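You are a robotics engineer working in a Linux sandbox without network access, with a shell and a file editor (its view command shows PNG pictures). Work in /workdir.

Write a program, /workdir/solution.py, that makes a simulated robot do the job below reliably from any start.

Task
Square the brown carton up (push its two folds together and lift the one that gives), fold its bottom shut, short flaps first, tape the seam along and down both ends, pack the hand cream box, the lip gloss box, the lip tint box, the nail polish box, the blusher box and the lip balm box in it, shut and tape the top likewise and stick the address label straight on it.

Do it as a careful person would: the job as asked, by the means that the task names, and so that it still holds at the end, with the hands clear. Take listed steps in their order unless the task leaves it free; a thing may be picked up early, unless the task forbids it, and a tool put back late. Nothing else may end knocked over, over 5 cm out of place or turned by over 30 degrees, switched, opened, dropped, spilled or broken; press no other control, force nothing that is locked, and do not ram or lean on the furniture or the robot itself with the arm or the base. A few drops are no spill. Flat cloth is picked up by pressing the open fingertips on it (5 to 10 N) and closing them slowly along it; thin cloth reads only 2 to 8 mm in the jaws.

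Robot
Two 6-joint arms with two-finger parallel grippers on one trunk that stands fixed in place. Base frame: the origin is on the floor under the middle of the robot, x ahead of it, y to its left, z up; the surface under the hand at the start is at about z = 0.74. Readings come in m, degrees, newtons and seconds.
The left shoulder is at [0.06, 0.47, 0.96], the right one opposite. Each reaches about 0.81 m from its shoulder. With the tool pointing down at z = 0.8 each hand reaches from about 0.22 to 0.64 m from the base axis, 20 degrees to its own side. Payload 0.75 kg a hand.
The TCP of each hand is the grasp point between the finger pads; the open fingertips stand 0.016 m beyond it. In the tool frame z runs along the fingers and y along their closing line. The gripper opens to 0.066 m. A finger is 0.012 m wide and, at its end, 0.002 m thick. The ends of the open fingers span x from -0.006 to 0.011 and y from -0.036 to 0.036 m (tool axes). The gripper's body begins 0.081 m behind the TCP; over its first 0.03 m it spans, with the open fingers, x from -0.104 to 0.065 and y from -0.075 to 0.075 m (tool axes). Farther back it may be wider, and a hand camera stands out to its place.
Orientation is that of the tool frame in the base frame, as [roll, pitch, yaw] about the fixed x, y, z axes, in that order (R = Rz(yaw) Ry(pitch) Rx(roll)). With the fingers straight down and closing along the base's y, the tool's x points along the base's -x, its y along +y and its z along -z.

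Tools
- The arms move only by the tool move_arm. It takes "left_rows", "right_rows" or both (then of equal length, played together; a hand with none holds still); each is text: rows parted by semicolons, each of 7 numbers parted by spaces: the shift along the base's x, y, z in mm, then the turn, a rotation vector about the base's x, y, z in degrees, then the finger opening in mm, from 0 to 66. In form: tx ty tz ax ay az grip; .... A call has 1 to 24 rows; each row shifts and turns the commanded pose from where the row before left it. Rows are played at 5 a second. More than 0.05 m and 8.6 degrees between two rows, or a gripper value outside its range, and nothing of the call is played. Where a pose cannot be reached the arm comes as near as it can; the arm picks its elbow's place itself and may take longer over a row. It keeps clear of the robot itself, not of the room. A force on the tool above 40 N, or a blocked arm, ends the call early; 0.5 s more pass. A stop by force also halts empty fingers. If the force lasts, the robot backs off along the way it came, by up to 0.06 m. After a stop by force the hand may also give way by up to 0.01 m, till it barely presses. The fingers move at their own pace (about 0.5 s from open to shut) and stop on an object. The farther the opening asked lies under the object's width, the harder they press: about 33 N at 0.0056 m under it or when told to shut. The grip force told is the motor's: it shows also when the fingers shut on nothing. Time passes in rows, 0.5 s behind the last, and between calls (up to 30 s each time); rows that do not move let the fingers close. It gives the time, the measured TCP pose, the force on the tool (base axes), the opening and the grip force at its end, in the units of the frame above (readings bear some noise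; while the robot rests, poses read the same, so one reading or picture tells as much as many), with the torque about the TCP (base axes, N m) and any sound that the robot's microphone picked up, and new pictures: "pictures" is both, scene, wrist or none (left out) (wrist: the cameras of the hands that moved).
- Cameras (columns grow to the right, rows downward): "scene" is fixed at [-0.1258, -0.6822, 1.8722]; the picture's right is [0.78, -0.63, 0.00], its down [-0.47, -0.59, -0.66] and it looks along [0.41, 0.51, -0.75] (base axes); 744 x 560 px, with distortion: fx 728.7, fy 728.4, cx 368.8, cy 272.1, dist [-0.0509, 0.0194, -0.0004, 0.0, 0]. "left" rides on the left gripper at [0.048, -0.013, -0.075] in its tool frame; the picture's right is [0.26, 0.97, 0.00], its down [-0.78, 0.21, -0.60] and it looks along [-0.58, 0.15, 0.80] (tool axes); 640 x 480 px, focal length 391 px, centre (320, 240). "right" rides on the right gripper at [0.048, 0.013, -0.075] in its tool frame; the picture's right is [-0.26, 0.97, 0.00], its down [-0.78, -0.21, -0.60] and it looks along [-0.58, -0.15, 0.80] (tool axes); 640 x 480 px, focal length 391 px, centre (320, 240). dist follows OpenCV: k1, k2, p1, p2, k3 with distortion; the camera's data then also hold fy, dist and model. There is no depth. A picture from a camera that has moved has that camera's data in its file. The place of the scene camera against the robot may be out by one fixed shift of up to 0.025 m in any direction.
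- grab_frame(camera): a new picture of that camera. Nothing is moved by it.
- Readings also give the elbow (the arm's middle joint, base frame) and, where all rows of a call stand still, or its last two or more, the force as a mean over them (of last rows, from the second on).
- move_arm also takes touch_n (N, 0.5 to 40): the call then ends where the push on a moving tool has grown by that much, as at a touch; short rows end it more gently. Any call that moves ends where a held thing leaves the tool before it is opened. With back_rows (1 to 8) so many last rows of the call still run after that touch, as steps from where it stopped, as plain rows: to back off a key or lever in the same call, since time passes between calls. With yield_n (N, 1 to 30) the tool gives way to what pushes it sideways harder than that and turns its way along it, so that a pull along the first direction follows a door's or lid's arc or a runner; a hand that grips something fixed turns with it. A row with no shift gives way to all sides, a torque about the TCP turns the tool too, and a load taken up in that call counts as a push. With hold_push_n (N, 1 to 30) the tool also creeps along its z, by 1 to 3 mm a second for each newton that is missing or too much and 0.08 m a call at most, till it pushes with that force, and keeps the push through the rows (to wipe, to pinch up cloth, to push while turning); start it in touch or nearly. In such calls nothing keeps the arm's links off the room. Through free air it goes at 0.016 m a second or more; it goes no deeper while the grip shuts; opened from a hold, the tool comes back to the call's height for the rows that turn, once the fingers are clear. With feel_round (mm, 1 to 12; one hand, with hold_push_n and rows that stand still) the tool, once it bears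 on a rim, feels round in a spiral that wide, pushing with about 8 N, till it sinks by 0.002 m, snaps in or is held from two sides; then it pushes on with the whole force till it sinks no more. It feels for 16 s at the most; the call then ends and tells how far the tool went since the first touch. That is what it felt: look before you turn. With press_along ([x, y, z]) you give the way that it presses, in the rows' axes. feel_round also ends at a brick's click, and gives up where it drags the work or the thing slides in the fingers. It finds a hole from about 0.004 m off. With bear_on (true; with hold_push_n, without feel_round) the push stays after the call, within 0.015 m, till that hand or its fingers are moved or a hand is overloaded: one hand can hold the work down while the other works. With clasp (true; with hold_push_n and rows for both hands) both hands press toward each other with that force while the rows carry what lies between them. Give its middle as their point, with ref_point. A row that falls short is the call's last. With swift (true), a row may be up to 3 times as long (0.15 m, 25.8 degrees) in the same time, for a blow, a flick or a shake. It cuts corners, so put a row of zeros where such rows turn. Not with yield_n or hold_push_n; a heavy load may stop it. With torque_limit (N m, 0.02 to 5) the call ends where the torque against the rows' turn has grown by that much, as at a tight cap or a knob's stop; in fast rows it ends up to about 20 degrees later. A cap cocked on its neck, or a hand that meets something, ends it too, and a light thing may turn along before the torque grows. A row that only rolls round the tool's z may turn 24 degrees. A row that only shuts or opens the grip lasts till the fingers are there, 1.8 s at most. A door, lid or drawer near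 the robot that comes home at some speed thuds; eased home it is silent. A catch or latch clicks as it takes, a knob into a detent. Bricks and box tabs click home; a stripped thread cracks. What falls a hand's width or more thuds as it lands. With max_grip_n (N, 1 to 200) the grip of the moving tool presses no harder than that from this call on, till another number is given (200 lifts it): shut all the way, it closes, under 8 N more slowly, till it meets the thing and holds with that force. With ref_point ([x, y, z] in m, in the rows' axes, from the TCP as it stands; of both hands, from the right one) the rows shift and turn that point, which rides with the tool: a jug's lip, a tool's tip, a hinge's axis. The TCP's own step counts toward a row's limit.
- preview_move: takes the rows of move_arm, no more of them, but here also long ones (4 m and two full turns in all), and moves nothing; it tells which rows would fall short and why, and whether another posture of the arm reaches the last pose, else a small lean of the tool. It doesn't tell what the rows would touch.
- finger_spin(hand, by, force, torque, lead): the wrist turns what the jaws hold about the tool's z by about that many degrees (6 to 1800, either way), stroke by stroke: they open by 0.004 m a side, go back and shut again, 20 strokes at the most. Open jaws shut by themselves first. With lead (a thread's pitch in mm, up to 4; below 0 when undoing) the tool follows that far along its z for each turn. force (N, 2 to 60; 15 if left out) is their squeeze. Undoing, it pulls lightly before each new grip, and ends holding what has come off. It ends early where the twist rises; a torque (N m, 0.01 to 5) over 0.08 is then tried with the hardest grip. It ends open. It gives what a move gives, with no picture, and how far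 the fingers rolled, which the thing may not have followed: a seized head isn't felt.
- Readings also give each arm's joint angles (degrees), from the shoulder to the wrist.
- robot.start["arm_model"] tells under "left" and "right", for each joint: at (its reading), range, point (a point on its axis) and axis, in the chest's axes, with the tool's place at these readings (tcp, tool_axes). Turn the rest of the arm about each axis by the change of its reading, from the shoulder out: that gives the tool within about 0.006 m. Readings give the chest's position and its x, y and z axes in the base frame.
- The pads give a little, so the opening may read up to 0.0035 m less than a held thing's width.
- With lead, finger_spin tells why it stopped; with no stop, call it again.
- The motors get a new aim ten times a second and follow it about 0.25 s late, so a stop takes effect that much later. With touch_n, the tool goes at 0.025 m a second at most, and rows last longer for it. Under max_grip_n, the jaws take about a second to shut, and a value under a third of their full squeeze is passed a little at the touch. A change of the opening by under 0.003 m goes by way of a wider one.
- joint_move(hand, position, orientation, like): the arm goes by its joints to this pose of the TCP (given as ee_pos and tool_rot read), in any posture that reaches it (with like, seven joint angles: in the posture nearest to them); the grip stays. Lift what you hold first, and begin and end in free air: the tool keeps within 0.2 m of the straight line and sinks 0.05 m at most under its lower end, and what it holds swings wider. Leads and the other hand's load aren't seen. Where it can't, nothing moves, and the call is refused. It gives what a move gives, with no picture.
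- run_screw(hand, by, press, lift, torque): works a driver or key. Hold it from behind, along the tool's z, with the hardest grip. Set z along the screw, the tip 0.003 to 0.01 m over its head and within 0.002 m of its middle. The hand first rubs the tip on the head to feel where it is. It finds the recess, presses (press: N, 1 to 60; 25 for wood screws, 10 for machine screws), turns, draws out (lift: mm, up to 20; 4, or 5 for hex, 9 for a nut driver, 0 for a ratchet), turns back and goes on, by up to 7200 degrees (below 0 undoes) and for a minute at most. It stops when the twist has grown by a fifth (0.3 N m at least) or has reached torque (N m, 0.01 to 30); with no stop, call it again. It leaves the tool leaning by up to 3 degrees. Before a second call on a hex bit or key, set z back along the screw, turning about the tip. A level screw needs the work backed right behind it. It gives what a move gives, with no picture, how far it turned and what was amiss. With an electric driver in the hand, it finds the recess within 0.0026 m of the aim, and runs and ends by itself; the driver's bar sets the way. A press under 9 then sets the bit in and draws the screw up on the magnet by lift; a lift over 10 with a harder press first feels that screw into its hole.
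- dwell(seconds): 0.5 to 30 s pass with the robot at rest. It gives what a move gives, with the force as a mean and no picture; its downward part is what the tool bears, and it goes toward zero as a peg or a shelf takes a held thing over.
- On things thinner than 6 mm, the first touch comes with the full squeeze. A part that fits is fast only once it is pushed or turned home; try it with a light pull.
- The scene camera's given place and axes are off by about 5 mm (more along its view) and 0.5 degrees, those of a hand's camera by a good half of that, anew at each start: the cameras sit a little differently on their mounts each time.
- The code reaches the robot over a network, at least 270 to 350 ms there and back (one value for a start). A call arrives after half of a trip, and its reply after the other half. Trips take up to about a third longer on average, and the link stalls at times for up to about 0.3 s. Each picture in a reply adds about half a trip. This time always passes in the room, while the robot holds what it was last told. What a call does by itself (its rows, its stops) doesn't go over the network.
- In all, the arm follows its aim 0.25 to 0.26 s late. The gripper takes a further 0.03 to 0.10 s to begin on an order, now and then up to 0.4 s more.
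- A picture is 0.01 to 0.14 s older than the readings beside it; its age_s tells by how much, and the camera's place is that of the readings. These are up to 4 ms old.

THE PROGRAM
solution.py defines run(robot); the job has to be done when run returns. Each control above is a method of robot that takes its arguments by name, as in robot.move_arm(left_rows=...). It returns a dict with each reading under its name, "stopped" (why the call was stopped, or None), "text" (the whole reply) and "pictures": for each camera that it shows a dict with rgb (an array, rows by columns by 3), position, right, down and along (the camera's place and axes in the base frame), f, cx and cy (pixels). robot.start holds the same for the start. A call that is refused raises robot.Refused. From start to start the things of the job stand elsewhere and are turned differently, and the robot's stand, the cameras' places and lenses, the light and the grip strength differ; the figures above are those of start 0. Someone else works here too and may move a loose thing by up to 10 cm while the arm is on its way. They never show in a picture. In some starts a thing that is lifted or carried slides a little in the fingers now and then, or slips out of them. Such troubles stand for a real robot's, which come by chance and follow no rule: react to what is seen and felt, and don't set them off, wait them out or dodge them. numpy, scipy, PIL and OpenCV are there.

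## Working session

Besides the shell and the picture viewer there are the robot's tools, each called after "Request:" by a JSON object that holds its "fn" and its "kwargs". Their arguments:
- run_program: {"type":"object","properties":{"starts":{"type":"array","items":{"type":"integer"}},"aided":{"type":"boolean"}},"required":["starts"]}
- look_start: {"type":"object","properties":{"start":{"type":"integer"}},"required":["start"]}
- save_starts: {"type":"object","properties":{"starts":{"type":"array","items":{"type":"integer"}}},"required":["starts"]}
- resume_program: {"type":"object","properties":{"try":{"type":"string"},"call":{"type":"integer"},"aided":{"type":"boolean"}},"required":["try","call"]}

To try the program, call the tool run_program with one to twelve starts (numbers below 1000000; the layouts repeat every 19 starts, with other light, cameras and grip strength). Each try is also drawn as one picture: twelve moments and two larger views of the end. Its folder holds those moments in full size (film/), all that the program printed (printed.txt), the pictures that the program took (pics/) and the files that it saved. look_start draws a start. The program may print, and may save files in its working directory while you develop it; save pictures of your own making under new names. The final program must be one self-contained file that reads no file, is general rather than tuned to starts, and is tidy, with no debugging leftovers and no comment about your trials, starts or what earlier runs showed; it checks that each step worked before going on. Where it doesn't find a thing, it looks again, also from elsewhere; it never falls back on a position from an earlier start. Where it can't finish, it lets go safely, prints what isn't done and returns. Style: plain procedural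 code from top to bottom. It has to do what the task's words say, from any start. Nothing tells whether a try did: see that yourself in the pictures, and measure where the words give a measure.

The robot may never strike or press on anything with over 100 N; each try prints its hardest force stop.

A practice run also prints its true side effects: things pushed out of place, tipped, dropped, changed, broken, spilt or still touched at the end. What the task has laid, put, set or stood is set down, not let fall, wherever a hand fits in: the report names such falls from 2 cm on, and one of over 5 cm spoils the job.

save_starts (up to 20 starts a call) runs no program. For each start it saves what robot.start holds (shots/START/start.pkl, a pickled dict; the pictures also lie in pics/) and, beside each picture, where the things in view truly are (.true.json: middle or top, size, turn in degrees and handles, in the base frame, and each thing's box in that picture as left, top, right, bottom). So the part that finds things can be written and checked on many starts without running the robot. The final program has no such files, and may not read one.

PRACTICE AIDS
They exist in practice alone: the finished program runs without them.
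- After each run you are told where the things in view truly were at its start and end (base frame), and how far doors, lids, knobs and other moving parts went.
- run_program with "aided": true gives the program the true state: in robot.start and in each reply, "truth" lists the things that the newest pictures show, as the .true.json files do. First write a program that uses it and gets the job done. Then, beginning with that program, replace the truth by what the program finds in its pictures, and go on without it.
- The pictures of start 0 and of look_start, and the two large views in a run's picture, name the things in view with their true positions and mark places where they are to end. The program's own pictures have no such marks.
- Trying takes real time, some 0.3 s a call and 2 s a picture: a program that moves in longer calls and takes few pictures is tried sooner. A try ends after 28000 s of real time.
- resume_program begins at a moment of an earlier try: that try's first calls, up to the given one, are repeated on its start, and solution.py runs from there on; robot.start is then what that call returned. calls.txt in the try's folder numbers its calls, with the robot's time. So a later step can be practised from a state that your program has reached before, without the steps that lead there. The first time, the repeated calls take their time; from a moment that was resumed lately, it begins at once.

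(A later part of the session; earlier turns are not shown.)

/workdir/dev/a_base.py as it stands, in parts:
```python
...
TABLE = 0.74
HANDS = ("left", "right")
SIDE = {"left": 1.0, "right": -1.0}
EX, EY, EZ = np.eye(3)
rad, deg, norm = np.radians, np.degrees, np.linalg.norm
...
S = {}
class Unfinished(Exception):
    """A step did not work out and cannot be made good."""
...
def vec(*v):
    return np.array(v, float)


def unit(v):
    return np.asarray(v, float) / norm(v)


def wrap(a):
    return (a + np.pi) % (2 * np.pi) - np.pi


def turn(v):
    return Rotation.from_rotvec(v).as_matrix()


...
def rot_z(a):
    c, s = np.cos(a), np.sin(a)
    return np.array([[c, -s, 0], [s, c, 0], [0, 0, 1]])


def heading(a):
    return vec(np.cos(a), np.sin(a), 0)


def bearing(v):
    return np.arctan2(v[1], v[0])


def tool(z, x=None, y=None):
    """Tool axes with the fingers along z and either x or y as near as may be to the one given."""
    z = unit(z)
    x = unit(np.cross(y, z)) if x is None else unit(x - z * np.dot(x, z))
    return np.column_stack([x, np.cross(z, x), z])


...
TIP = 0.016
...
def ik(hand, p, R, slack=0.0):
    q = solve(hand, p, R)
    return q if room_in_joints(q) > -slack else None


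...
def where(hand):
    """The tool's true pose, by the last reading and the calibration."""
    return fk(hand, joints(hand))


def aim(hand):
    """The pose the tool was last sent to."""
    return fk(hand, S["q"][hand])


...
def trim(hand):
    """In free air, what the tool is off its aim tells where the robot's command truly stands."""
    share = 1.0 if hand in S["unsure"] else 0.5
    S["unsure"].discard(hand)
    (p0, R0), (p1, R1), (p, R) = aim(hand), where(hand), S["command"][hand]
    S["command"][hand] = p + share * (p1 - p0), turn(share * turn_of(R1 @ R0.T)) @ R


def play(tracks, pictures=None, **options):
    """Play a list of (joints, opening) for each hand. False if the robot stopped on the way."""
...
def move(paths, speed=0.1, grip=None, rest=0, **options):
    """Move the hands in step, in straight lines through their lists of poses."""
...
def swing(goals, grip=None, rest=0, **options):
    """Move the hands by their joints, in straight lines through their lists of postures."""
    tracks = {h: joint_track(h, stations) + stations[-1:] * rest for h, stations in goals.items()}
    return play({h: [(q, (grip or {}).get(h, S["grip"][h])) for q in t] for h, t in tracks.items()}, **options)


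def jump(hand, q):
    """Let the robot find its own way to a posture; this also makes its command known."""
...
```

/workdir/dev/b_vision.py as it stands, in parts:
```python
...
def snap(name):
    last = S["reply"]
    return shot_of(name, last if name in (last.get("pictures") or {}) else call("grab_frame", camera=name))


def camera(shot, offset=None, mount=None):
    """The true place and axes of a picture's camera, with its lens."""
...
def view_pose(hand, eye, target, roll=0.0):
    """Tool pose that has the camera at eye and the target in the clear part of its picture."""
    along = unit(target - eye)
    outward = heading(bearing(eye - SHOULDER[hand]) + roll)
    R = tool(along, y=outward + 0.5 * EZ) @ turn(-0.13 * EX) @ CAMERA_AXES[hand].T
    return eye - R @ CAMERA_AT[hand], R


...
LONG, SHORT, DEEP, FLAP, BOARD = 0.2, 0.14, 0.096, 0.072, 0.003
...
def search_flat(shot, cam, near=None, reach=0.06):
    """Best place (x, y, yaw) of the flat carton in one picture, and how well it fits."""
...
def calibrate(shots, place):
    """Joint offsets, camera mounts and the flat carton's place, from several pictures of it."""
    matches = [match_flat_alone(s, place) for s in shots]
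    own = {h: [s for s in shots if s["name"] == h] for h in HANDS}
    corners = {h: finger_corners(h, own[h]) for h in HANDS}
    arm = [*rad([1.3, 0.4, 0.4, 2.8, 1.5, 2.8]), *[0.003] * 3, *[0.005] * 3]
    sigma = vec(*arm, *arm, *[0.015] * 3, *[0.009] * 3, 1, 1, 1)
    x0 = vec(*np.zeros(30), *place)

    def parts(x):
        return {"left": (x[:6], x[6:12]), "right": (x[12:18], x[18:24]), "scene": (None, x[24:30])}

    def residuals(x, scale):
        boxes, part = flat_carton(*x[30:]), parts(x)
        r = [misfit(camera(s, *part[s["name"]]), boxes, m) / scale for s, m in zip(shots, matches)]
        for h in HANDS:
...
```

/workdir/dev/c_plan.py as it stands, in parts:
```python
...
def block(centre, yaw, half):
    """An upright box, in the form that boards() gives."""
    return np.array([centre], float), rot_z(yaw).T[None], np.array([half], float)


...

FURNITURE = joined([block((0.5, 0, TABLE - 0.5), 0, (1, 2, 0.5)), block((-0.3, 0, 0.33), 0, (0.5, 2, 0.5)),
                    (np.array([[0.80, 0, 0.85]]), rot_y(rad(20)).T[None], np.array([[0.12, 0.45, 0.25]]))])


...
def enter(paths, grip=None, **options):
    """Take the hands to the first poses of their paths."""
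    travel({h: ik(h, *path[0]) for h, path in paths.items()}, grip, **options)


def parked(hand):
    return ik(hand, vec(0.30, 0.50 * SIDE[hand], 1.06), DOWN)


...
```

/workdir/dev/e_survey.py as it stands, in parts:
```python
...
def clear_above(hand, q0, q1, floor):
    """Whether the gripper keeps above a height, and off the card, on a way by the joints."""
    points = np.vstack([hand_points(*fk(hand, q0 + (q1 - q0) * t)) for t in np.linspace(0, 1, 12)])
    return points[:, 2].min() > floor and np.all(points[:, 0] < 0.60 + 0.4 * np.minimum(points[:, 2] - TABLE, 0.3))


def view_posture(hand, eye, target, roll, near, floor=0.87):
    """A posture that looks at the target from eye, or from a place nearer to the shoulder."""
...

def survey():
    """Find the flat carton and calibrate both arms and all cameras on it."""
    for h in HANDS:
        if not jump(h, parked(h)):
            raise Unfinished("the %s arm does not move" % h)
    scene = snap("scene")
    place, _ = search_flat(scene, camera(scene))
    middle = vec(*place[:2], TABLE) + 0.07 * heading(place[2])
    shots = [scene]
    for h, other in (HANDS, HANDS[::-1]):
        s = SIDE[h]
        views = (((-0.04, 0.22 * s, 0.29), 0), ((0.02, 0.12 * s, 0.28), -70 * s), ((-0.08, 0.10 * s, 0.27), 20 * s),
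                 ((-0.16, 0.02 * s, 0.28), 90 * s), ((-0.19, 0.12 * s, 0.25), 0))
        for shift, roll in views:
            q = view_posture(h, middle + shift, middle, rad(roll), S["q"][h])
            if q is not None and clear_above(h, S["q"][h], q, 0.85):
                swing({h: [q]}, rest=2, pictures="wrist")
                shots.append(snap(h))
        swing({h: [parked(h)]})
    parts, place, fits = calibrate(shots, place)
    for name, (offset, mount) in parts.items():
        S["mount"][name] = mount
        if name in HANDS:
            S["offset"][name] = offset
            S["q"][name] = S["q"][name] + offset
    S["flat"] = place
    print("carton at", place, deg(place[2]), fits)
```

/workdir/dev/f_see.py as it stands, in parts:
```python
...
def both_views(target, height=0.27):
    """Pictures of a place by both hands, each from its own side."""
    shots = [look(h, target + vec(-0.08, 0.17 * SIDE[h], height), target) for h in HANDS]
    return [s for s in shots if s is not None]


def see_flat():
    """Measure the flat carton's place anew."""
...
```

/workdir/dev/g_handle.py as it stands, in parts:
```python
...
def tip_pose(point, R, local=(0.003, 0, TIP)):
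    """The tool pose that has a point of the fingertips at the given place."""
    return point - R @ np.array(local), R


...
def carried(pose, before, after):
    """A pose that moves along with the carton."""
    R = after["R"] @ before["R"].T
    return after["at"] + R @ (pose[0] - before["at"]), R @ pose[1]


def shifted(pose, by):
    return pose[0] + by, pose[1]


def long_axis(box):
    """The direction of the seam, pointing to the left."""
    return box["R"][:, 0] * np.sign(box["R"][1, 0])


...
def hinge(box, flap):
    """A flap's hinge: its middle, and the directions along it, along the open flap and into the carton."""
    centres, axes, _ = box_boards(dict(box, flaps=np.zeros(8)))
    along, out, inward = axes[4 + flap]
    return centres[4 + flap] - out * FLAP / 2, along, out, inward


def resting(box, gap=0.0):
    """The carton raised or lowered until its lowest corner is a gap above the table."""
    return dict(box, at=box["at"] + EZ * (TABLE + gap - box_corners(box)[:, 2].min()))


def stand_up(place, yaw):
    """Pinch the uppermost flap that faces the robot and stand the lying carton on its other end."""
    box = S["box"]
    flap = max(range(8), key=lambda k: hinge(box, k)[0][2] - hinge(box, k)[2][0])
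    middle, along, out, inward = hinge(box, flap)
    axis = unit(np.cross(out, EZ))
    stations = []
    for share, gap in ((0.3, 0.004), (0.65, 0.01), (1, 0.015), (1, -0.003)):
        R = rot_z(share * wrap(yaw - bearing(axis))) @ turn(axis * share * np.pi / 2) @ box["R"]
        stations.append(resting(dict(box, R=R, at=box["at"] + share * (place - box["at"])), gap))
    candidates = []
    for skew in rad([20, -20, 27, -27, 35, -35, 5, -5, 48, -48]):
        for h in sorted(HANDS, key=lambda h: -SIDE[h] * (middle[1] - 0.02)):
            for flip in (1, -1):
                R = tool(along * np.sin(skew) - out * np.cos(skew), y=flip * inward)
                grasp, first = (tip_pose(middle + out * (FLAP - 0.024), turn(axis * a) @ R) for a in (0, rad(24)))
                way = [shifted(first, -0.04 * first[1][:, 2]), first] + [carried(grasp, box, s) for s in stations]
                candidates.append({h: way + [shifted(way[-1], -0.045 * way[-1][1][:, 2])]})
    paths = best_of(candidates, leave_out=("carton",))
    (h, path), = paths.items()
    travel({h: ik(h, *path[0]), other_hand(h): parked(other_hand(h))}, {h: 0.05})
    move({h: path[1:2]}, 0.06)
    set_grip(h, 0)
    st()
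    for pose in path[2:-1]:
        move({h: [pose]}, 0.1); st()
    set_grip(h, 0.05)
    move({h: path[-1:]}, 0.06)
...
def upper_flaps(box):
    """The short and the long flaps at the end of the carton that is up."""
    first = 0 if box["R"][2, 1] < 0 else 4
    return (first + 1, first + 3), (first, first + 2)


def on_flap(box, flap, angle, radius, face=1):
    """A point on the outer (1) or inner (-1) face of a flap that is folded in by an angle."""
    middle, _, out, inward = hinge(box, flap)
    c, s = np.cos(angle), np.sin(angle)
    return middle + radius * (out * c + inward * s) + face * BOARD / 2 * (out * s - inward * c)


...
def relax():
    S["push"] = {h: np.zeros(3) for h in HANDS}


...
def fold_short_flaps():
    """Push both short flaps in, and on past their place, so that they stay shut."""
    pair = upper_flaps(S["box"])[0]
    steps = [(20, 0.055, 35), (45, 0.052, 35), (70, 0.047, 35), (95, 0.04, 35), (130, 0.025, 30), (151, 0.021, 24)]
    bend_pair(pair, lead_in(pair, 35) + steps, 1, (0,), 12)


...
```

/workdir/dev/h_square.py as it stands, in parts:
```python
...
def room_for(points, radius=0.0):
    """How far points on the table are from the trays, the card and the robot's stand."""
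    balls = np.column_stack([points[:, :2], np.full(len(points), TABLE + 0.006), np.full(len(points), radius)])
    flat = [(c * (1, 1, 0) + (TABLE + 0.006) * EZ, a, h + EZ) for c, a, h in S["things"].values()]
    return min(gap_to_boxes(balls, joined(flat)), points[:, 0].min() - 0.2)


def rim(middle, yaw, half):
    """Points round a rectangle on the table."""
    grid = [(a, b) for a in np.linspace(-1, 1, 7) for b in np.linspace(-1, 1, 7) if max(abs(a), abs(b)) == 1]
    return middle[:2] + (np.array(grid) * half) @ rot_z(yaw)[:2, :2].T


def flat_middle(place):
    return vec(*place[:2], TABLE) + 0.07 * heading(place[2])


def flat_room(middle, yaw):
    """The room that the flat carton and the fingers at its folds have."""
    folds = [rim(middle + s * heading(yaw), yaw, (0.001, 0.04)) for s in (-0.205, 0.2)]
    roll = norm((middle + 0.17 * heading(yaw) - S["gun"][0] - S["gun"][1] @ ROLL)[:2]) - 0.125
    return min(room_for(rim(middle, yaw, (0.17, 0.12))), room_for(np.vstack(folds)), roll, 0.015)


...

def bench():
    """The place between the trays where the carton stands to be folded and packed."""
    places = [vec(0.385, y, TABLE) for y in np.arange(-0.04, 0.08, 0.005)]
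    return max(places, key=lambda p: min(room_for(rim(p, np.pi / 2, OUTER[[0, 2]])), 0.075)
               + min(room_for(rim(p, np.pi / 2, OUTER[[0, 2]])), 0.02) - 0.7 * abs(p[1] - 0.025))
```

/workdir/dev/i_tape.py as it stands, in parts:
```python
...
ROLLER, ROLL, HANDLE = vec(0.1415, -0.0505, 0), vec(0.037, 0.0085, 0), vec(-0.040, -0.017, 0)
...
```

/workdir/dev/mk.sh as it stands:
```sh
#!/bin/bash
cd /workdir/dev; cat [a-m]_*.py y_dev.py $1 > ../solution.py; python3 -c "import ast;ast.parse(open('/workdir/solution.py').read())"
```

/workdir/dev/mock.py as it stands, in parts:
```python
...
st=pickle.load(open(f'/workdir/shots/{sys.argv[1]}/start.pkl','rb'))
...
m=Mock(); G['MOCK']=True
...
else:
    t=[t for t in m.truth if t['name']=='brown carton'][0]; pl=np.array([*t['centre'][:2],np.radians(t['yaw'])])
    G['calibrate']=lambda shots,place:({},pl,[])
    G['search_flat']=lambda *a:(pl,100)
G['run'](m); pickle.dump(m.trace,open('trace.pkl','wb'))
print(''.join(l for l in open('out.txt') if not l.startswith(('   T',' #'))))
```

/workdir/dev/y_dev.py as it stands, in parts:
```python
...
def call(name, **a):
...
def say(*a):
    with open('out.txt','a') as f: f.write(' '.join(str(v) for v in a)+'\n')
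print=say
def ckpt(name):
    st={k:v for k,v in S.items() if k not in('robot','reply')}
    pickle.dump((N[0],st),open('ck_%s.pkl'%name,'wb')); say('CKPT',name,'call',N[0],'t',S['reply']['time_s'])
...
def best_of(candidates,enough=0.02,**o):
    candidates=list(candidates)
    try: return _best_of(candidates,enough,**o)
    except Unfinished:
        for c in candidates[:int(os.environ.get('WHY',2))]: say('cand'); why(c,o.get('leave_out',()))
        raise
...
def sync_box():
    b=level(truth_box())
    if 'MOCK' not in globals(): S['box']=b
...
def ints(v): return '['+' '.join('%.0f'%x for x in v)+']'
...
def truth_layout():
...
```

```bash
cd /workdir/dev; cp h_square.py old_h_square.txt; python3 - <<'E'
import re
s=open('h_square.py').read()
a=s.index('def flat_room'); b=s.index('def bench')
new='''def flat_room(middle, yaw, folds=True):
    """The room that the flat carton, and the fingers at its folds, have."""
    room = min(room_for(rim(middle, yaw, (0.17, 0.12))), 0.015)
    if folds:
        fingers = np.vstack([rim(middle + s * heading(yaw), yaw, (0.001, 0.022)) for s in (-0.197, 0.197)])
        roll = norm((middle + 0.17 * heading(yaw) - S["gun"][0] - S["gun"][1] @ ROLL)[:2]) - 0.105
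        room = min(room, room_for(fingers), roll)
    return room


def drag_flat(middle, yaw):
    """Press on the flat carton with both hands and slide it to a place."""
    start, angle = flat_middle(S["flat"]), wrap(yaw - S["flat"][2])
    count = 1 + int(abs(angle) / rad(16))
    candidates = []
    for first in rad(90) - angle / 2 + rad([0, -15, 15, -30, 30]):
        reach = 0.135 if abs(np.cos(first - S["flat"][2])) > 0.7 else 0.095
        candidates.append({})
        for h in HANDS:
            R = tool(-EZ - 0.3 * SIDE[h] * EY, x=-SIDE[h] * EY)
            way = [tip_pose(start + t * (middle - start) + SIDE[h] * reach * heading(first + t * angle) + 0.007 * EZ, R)
                   for t in np.linspace(0, 1, count + 1)]
            candidates[-1][h] = [shifted(way[0], 0.04 * EZ)] + way + [shifted(way[-1], 0.06 * EZ)]
    paths = best_of(candidates, opening=0.0, leave_out=("carton",))
    enter(paths, {h: 0.0 for h in HANDS})
    for k in range(1, count + 2):
        S["push"] = {h: -4.5 * EZ + (k > 1) * 2.5 * unit(paths[h][k][0] - paths[h][k - 1][0]) for h in HANDS}
        move({h: [paths[h][k]] for h in HANDS}, 0.06, rest=1 if k in (1, count + 1) else 0); st()
    relax()
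    move({h: paths[h][-1:] for h in HANDS}, 0.08)
    S["flat"] = vec(*(middle - 0.07 * heading(yaw))[:2], yaw)


def lay_flat_out():
    """Slide the flat carton to where it has room, with the fold that gives on the right."""
    spots = [vec(x, y, TABLE) for x in (0.39, 0.41, 0.43, 0.45) for y in np.arange(-0.15, 0.12, 0.004)]

    def worth(middle, yaw):
        return flat_room(middle, yaw) - 0.03 * norm(middle[:2] - (0.43, 0)) - 0.02 * abs(wrap(yaw + np.pi / 2))

    goal = max(((p, rad(yaw)) for p in spots for yaw in (-100, -95, -90, -85, -80)), key=lambda place: worth(*place))
    for _ in range(6):
        now = flat_middle(S["flat"]), S["flat"][2]
        say('flat',now[0],'%.0f room %.3f'%(deg(now[1]),flat_room(*now)),'goal',goal[0],'%.0f room %.3f'%(deg(goal[1]),flat_room(*goal)))
        if worth(*now) > worth(*goal) - 0.007 and norm(now[0] - goal[0]) < 0.03 and abs(wrap(now[1] - goal[1])) < rad(12):
            return
        angle = wrap(goal[1] - now[1])
        if abs(angle) > rad(55):
            yaw = now[1] + angle / 2
            drag_flat(max(spots, key=lambda p: flat_room(p, yaw, False) - 0.03 * norm(p - goal[0])), yaw)
        else:
            drag_flat(*goal)
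        see_flat()


def at_folds(angle, gap=0.0, lift=0.0):
    """Both hands' poses at the folds, when the short walls stand at an angle.

    The right fold bears on the fingers' flank, well above their tips. The left fold slides
    as much as is needed to keep the right one within reach."""
    X, origin = heading(S["flat"][2]), vec(*S["flat"][:2], TABLE)
    share = np.clip((flat_middle(S["flat"])[1] + 0.035) / 0.16, 0, 1)
    c, s = np.cos(rad(angle)), np.sin(rad(angle))
    origin = origin + X * share * SHORT * max(0, 0.9 - c)
    tips = {"left": (-LONG / 2 - gap, 0.003, 20 + angle / 7),
            "right": (LONG / 2 + SHORT * c + 0.002 + gap, max(0.002, SHORT * s - 0.006), 2 + angle / 20)}
    poses = {}
    for h, (along, up, tilt) in tips.items():
        R = tool(X * SIDE[h] * np.sin(rad(tilt)) - EZ * np.cos(rad(tilt)), x=X * SIDE[h])
        poses[h] = [tip_pose(origin + X * along + EZ * (up + lift), R, (0.008, 0, TIP))]
    return poses


def raise_fold():
    """Push the two folds together and lift the right one until the walls stand. False if it got away."""
    X = heading(S["flat"][2])
    steps = ((2.4, 3), (2.4, 8), (7, 11), (12, 11), (18, 10.5), (25, 9.5), (35, 8), (45, 6.5), (58, 5), (72, 4.5), (86, 4), (100, 4))
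    enter(at_folds(2.4, 0.007, 0.05), {h: 0.02 for h in HANDS})
    move(at_folds(2.4, 0.007, 0.018), 0.06, rest=1)
    for h in HANDS:
        trim(h)
    move(at_folds(2.4, 0.007), 0.02, rest=1); st()
    for angle, force in steps:
        S["push"] = {"left": force * X - 5 * EZ, "right": -force * X - angle / 30 * EZ}
        move(at_folds(angle), 0.03, rest=angle < 15); st()
        closer = (where("left")[0] - aim("left")[0] - where("right")[0] + aim("right")[0]) @ X
        if abs(closer) > 0.04 and 'MOCK' not in globals():
            break
    else:
        call("dwell", seconds=3)
        for angle in (86, 72, 58):
            share = (angle - 50) / 50
            S["push"] = {"left": 2 * share * X - 2 * EZ, "right": -2 * share * X - 2 * share * EZ}
            move(at_folds(angle), 0.05); st()
    relax()
    left = where("left")[0] - at_folds(2.4)["left"][0][0]
    move(at_folds(min(angle, 50), 0.012), 0.05); st()
    move(at_folds(min(angle, 50), 0.03, 0.05), 0.08); st()
    up = vec(np.cos(rad(56)), 0, np.sin(rad(56)))
    S["box"] = dict(at=vec(*S["flat"][:2], TABLE + BOARD) + X * (left @ X) + rot_z(S["flat"][2]) @ up * SHORT / 2,
                    R=rot_z(S["flat"][2]), shear=rad(56), flaps=np.zeros(8))
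    return angle == 58 and abs(closer) <= 0.04


def sheared(box, shear):
    return dict(box, shear=shear)


def pinch_path(states, hand, offset, lean, flip):
    """A hand's way down on a long flap of the standing carton, along with it, and off it again."""
    flap = max(upper_flaps(states[0])[1], key=lambda k: hinge(states[0], k)[0][1] * SIDE[hand])
    side = long_axis(states[0]) * SIDE[hand]
    R = tool(-EZ * np.cos(lean) - side * np.sin(lean), x=flip * side)
    way = [tip_pose(on_flap(s, flap, 0, FLAP - 0.024, 0) + side * offset, R) for s in states]
    return [shifted(way[0], 0.05 * EZ + 0.02 * side)] + way + [shifted(way[-1], 0.05 * EZ + 0.02 * side)]


def set_creases():
    """Pinch both long flaps of the standing carton and shear it well past square, so that it stays square."""
    box = S["box"]
    lifted = resting(box, 0.004)
    angles = [*np.linspace(deg(box["shear"]), 138, 6)[1:], 122, 106]
    states = [box] + [sheared(lifted, rad(a)) for a in angles] + [sheared(box, rad(91))]
    paths = best_of(({h: pinch_path(states, h, offset, rad(lean), flip) for h in HANDS}
                     for offset in (0.06, 0.07) for lean in (35, 42, 28) for flip in (1, -1)), leave_out=("carton",), opening=0.0)
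    enter(paths, {h: 0.05 for h in HANDS})
    move({h: paths[h][1:2] for h in HANDS}, 0.05, rest=1); st()
    play({h: [(S["q"][h], 0.0)] * 3 for h in HANDS}); st()
    for k, state in enumerate(states[1:]):
        strain = np.clip((state["shear"] - (box["shear"] if k < 5 else rad(92))) / rad(44), 0, 1)
        pull = unit(paths["right"][k + 2][0] - paths["left"][k + 2][0])
        S["push"] = {h: 4.5 * strain * SIDE[h] * pull for h in HANDS}
        move({h: [paths[h][k + 2]] for h in HANDS}, 0.05); st()
        if k == 4:
            call("dwell", seconds=4); st()
    relax()
    play({h: [(S["q"][h], 0.04)] * 3 for h in HANDS}); st()
    move({h: paths[h][-1:] for h in HANDS}, 0.06); st()
    S["box"] = sheared(box, rad(92))


'''
open('h_square.py','w').write(s[:a]+new+s[b:])

s=open('g_handle.py').read()
a=s.index('    axis = unit(np.cross(out, EZ))'); b=s.index('    paths = best_of(candidates, leave_out=("carton",))\n    (h, path)')
new='''    axis = unit(np.cross(out, EZ))
    stations = []
    for share, gap in ((0.4, 0.004), (0.7, 0.01), (1, 0.015), (1, -0.003)):
        R = rot_z(share * wrap(yaw - bearing(axis))) @ turn(axis * share * np.pi / 2) @ box["R"]
        stations.append(resting(dict(box, R=R, at=box["at"] + share * (place - box["at"])), gap))
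    candidates = []
    for pitch in rad([24, 32, 40]):
        for skew in rad([20, -20, 27, -27, 35, -35, 5, -5, 48, -48]):
            for h in sorted(HANDS, key=lambda h: -SIDE[h] * (middle[1] - 0.02)):
                for flip in (1, -1):
                    R = tool(along * np.sin(skew) - out * np.cos(skew), y=flip * inward)
                    grasp, first = (tip_pose(middle + out * (FLAP - 0.024), turn(axis * a) @ R) for a in (0, pitch))
                    way = [shifted(first, -0.04 * first[1][:, 2]), first] + [carried(grasp, box, s) for s in stations]
                    candidates.append({h: way + [shifted(way[-1], -0.045 * way[-1][1][:, 2])]})
'''
s=s[:a]+new+s[b:]
s=s.replace('''    paths = best_of(candidates, leave_out=("carton",))
    (h, path)''','''    paths = best_of(candidates, 0.012, leave_out=("carton",))
    (h, path)''')
open('g_handle.py','w').write(s)

s=open('e_survey.py').read()
a=s.index('def survey')
new='''def vote_on_flat(shots):
    """The place of the flat carton that most pictures agree on."""
    found = [search_flat(s, camera(s)) for s in shots]

    def backers(place):
        return [(p, score) for p, score in found
                if norm(flat_middle(p) - flat_middle(place)) < 0.06 and abs(wrap(p[2] - place[2])) < rad(20)]

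    best = max((backers(p) for p, _ in found), key=lambda group: sum(score for _, score in group))
    yaw = bearing(sum(heading(p[2]) for p, _ in best))
    return vec(*(np.mean([flat_middle(p) for p, _ in best], 0) - 0.07 * heading(yaw))[:2], yaw)


def survey():
    """Find the flat carton and calibrate both arms and their cameras on it."""
    for h in HANDS:
        if not jump(h, parked(h)):
            raise Unfinished("the %s arm does not move" % h)
    middle, shots = vec(0.42, 0.02, TABLE), []
    for h in HANDS:
        s = SIDE[h]
        views = (((-0.04, 0.22 * s, 0.29), 0), ((0.02, 0.12 * s, 0.28), -70 * s), ((-0.08, 0.10 * s, 0.27), 20 * s),
                 ((-0.16, 0.02 * s, 0.28), 90 * s), ((-0.19, 0.12 * s, 0.25), 0))
        for shift, roll in views:
            q = view_posture(h, middle + shift, middle, rad(roll), S["q"][h])
            if q is not None and clear_above(h, S["q"][h], q, 0.85):
                swing({h: [q]}, rest=2, pictures="wrist")
                shots.append(snap(h))
                if len(shots) == 1:
                    middle = np.clip(flat_middle(vote_on_flat(shots)), (0.34, -0.1, TABLE), (0.5, 0.1, TABLE))
        swing({h: [parked(h)]})
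    parts, place, fits = calibrate(shots, vote_on_flat(shots[::2]))
    for h, (offset, mount) in parts.items():
        S["mount"][h], S["offset"][h], S["q"][h] = mount, offset, S["q"][h] + offset
    S["flat"] = place
    print("carton at", place, '%.1f'%deg(place[2]), ints(fits))
'''
open('e_survey.py','w').write(s[:a]+new)
s=open('b_vision.py').read()
s=s.replace("sigma = vec(*arm, *arm, *[0.015] * 3, *[0.009] * 3, 1, 1, 1)\n    x0 = vec(*np.zeros(30), *place)","sigma = vec(*arm, *arm, 1, 1, 1)\n    x0 = vec(*np.zeros(24), *place)")
s=s.replace(', "scene": (None, x[24:30])}','}').replace('x[30:]','x[24:]')
open('b_vision.py','w').write(s)
E
cat > x30.py <<'E'
def views():
    both_views(S['box']['at'],0.25); sync_box()
def main():
    survey()
    for h in HANDS:
        swing({h:[ik(h,*view_pose(h,vec(0.36,0.37*SIDE[h],1.09),vec(0.5,0.34*SIDE[h],0.75)))]},rest=1,pictures='wrist')
    truth_layout(); ckpt('cal')
    if 'MOCK' in globals(): globals()['see_flat']=lambda:0
    lay_flat_out(); ckpt('laid')
    ok=raise_fold(); say('raised',ok,S['box']['at'])
    if not ok and 'MOCK' not in globals(): return
    views(); ckpt('raised')
    if deg(S['box']['shear'])<30: return
    stand_up(bench(),rad(90)); views(); ckpt('stood')
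    set_creases(); views(); ckpt('square')
    fold_short_flaps(); views(); ckpt('short')
E
python3 - <<'E'
s=open('/workdir/dev/mock.py').read()
s=s.replace("""    t=[t for t in m.truth if t['name']=='brown carton'][0]; pl=np.array([*t['centre'][:2],np.radians(t['yaw'])])
""","""    t=[t for t in m.truth if t['name']=='brown carton']
    if t: pl=np.array([*t[0]['centre'][:2],np.radians(t[0]['yaw'])])
    else:
        t=[t for t in m.truth if t['name']=='brown carton inside'][0]; a=np.radians(t['yaw']); c=t.get('centre') or t['top']; pl=np.array([c[0]-0.042*np.sin(a),c[1]+0.042*np.cos(a),a])
""")
open('/workdir/dev/mock.py','w').write(s)
E
./mk.sh x30.py; for s in 0 1 3 4 6 8 9 10 12 13 16 17; do echo "== $s"; timeout 100 python3 mock.py $s | grep -v "^   #\|^  File\|^    \|^CKPT\|^$\|^cand\|why" | tail -5 | cut -c1-200; done
```

```text
== 0
carton at [ 0.471   0.068  -2.1118] -121.0 []
layout 0 off [0 0 0] yaw err 0.0
flat [0.4349 0.008  0.74  ] -121 room 0.005 goal [ 0.43  -0.002  0.74 ] -90 room 0.015
flat [ 0.43  -0.002  0.74 ] -90 room 0.015 goal [ 0.43  -0.002  0.74 ] -90 room 0.015
raised True [0.43   0.0197 0.801 ]
== 1
carton at [ 0.473  0.07  -1.885] -108.0 []
layout 1 off [0 0 0] yaw err 0.0
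flat [0.4514 0.0034 0.74  ] -108 room 0.007 goal [0.45 0.01 0.74] -90 room 0.014
flat [0.45 0.01 0.74] -90 room 0.014 goal [0.45 0.01 0.74] -90 room 0.014
raised True [0.45   0.0277 0.801 ]
== 3
carton at [ 0.3931  0.0953 -2.0595] -118.0 []
layout 3 off [0 0 0] yaw err None
flat [0.3602 0.0335 0.74  ] -118 room -0.026 goal [0.43  0.034 0.74 ] -90 room 0.015
flat [0.43  0.034 0.74 ] -90 room 0.015 goal [0.43  0.034 0.74 ] -90 room 0.015
raised True [0.43  0.044 0.801]
== 4
carton at [ 0.468   0.092  -1.6232] -93.0 []
layout 4 off [0 0 0] yaw err 0.0
flat [0.4643 0.0221 0.74  ] -93 room -0.018 goal [0.39  0.038 0.74 ] -80 room 0.010
flat [0.39  0.038 0.74 ] -80 room 0.010 goal [0.39  0.038 0.74 ] -80 room 0.010
raised True [0.3884 0.047  0.801 ]
== 6
carton at [ 0.393   0.153  -1.5359] -88.0 []
layout 6 off [0 0 0] yaw err 0.0
flat [0.3954 0.083  0.74  ] -88 room -0.004 goal [0.39  0.098 0.74 ] -90 room 0.015
flat [0.39  0.098 0.74 ] -90 room 0.015 goal [0.39  0.098 0.74 ] -90 room 0.015
raised True [0.39   0.0873 0.801 ]
== 8
carton at [ 0.43   -0.02   -1.5533] -89.0 []
layout 8 off [0 0 0] yaw err 0.0
flat [ 0.4312 -0.09    0.74  ] -89 room 0.007 goal [ 0.43  -0.098  0.74 ] -90 room 0.015
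flat [ 0.43  -0.098  0.74 ] -90 room 0.015 goal [ 0.43  -0.098  0.74 ] -90 room 0.015
raised True [ 0.43   -0.0654  0.801 ]
== 9
raised True [ 0.43   -0.0175  0.801 ]
MOCK unreachable right [ 0.2001 -0.3365  1.5988]
MOCK unreachable right [ 0.1746 -0.3596  1.6127]
MOCK unreachable right [ 0.1484 -0.3832  1.6247]
MOCK unreachable right [ 0.1824 -0.3533  1.6045]
== 10
layout 10 off [0 0 0] yaw err None
flat [ 0.4083 -0.0488  0.74  ] 179 room 0.010 goal [ 0.43  -0.098  0.74 ] -90 room 0.015
flat [ 0.43  -0.106  0.74 ] 224 room 0.015 goal [ 0.43  -0.098  0.74 ] -90 room 0.015
flat [ 0.43  -0.098  0.74 ] -90 room 0.015 goal [ 0.43  -0.098  0.74 ] -90 room 0.015
raised True [ 0.43   -0.0654  0.801 ]
== 12
carton at [ 0.506   0.1537 -1.5533] -89.0 []
layout 12 off [0 0 0] yaw err None
flat [0.5072 0.0837 0.74  ] -89 room 0.015 goal [0.43  0.066 0.74 ] -90 room 0.015
flat [0.43  0.066 0.74 ] -90 room 0.015 goal [0.43  0.066 0.74 ] -90 room 0.015
raised True [0.43   0.0655 0.801 ]
== 13
layout 13 off [0 0 0] yaw err None
flat [0.3989 0.0401 0.74  ] -175 room -0.000 goal [0.41  0.078 0.74 ] -90 room -0.005
flat [0.45  0.086 0.74 ] -132 room 0.001 goal [0.41  0.078 0.74 ] -90 room -0.005
flat [0.41  0.078 0.74 ] -90 room -0.005 goal [0.41  0.078 0.74 ] -90 room -0.005
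raised True [0.41   0.0737 0.801 ]
== 16
carton at [ 0.353   0.156  -1.7104] -98.0 []
layout 16 off [0 0 0] yaw err 0.0
flat [0.3433 0.0867 0.74  ] -98 room -0.006 goal [0.45  0.094 0.74 ] -90 room 0.015
flat [0.45  0.094 0.74 ] -90 room 0.015 goal [0.45  0.094 0.74 ] -90 room 0.015
raised True [0.45   0.0844 0.801 ]
== 17
carton at [ 0.4307  0.0837 -1.2392] -71.0 []
layout 17 off [0 0 0] yaw err None
flat [0.4535 0.0175 0.74  ] -71 room 0.013 goal [ 0.43  -0.002  0.74 ] -90 room 0.015
flat [ 0.43  -0.002  0.74 ] -90 room 0.015 goal [ 0.43  -0.002  0.74 ] -90 room 0.015
raised True [0.43   0.0197 0.801 ]
```

```bash
cd /workdir/dev; python3 - <<'E'
s=open('c_plan.py').read()
s=s.replace("block((-0.3, 0, 0.33), 0, (0.5, 2, 0.5)),\n","block((-0.3, 0, 0.33), 0, (0.5, 2, 0.5)),\n                    block((0, 0, 1.9), 0, (2, 2, 0.5)),\n")
open('c_plan.py','w').write(s)
E
./mk.sh x30.py; for s in 9; do echo "== $s"; timeout 100 python3 mock.py $s | grep -v "^   #\|^  File\|^    \|^$\|^cand\|why" | tail -12 | cut -c1-200; done
```

```text
== 9
layout 9 off [0 0 0] yaw err 0.0
CKPT cal call 16 t 52.4
flat [ 0.458  -0.0308  0.74  ] 1 room 0.015 goal [ 0.43 -0.05  0.74] -90 room 0.015
flat [ 0.43  -0.058  0.74 ] -44 room 0.015 goal [ 0.43 -0.05  0.74] -90 room 0.015
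flat [ 0.43 -0.05  0.74] -90 room 0.015 goal [ 0.43 -0.05  0.74] -90 room 0.015
CKPT laid call 28 t 76.6
raised True [ 0.43   -0.0175  0.801 ]
CKPT raised call 52 t 125.7
CKPT stood call 63 t 151.2
CKPT square call 79 t 180.1
CKPT short call 92 t 213.5
CKPT end call 92 t 213.5
```

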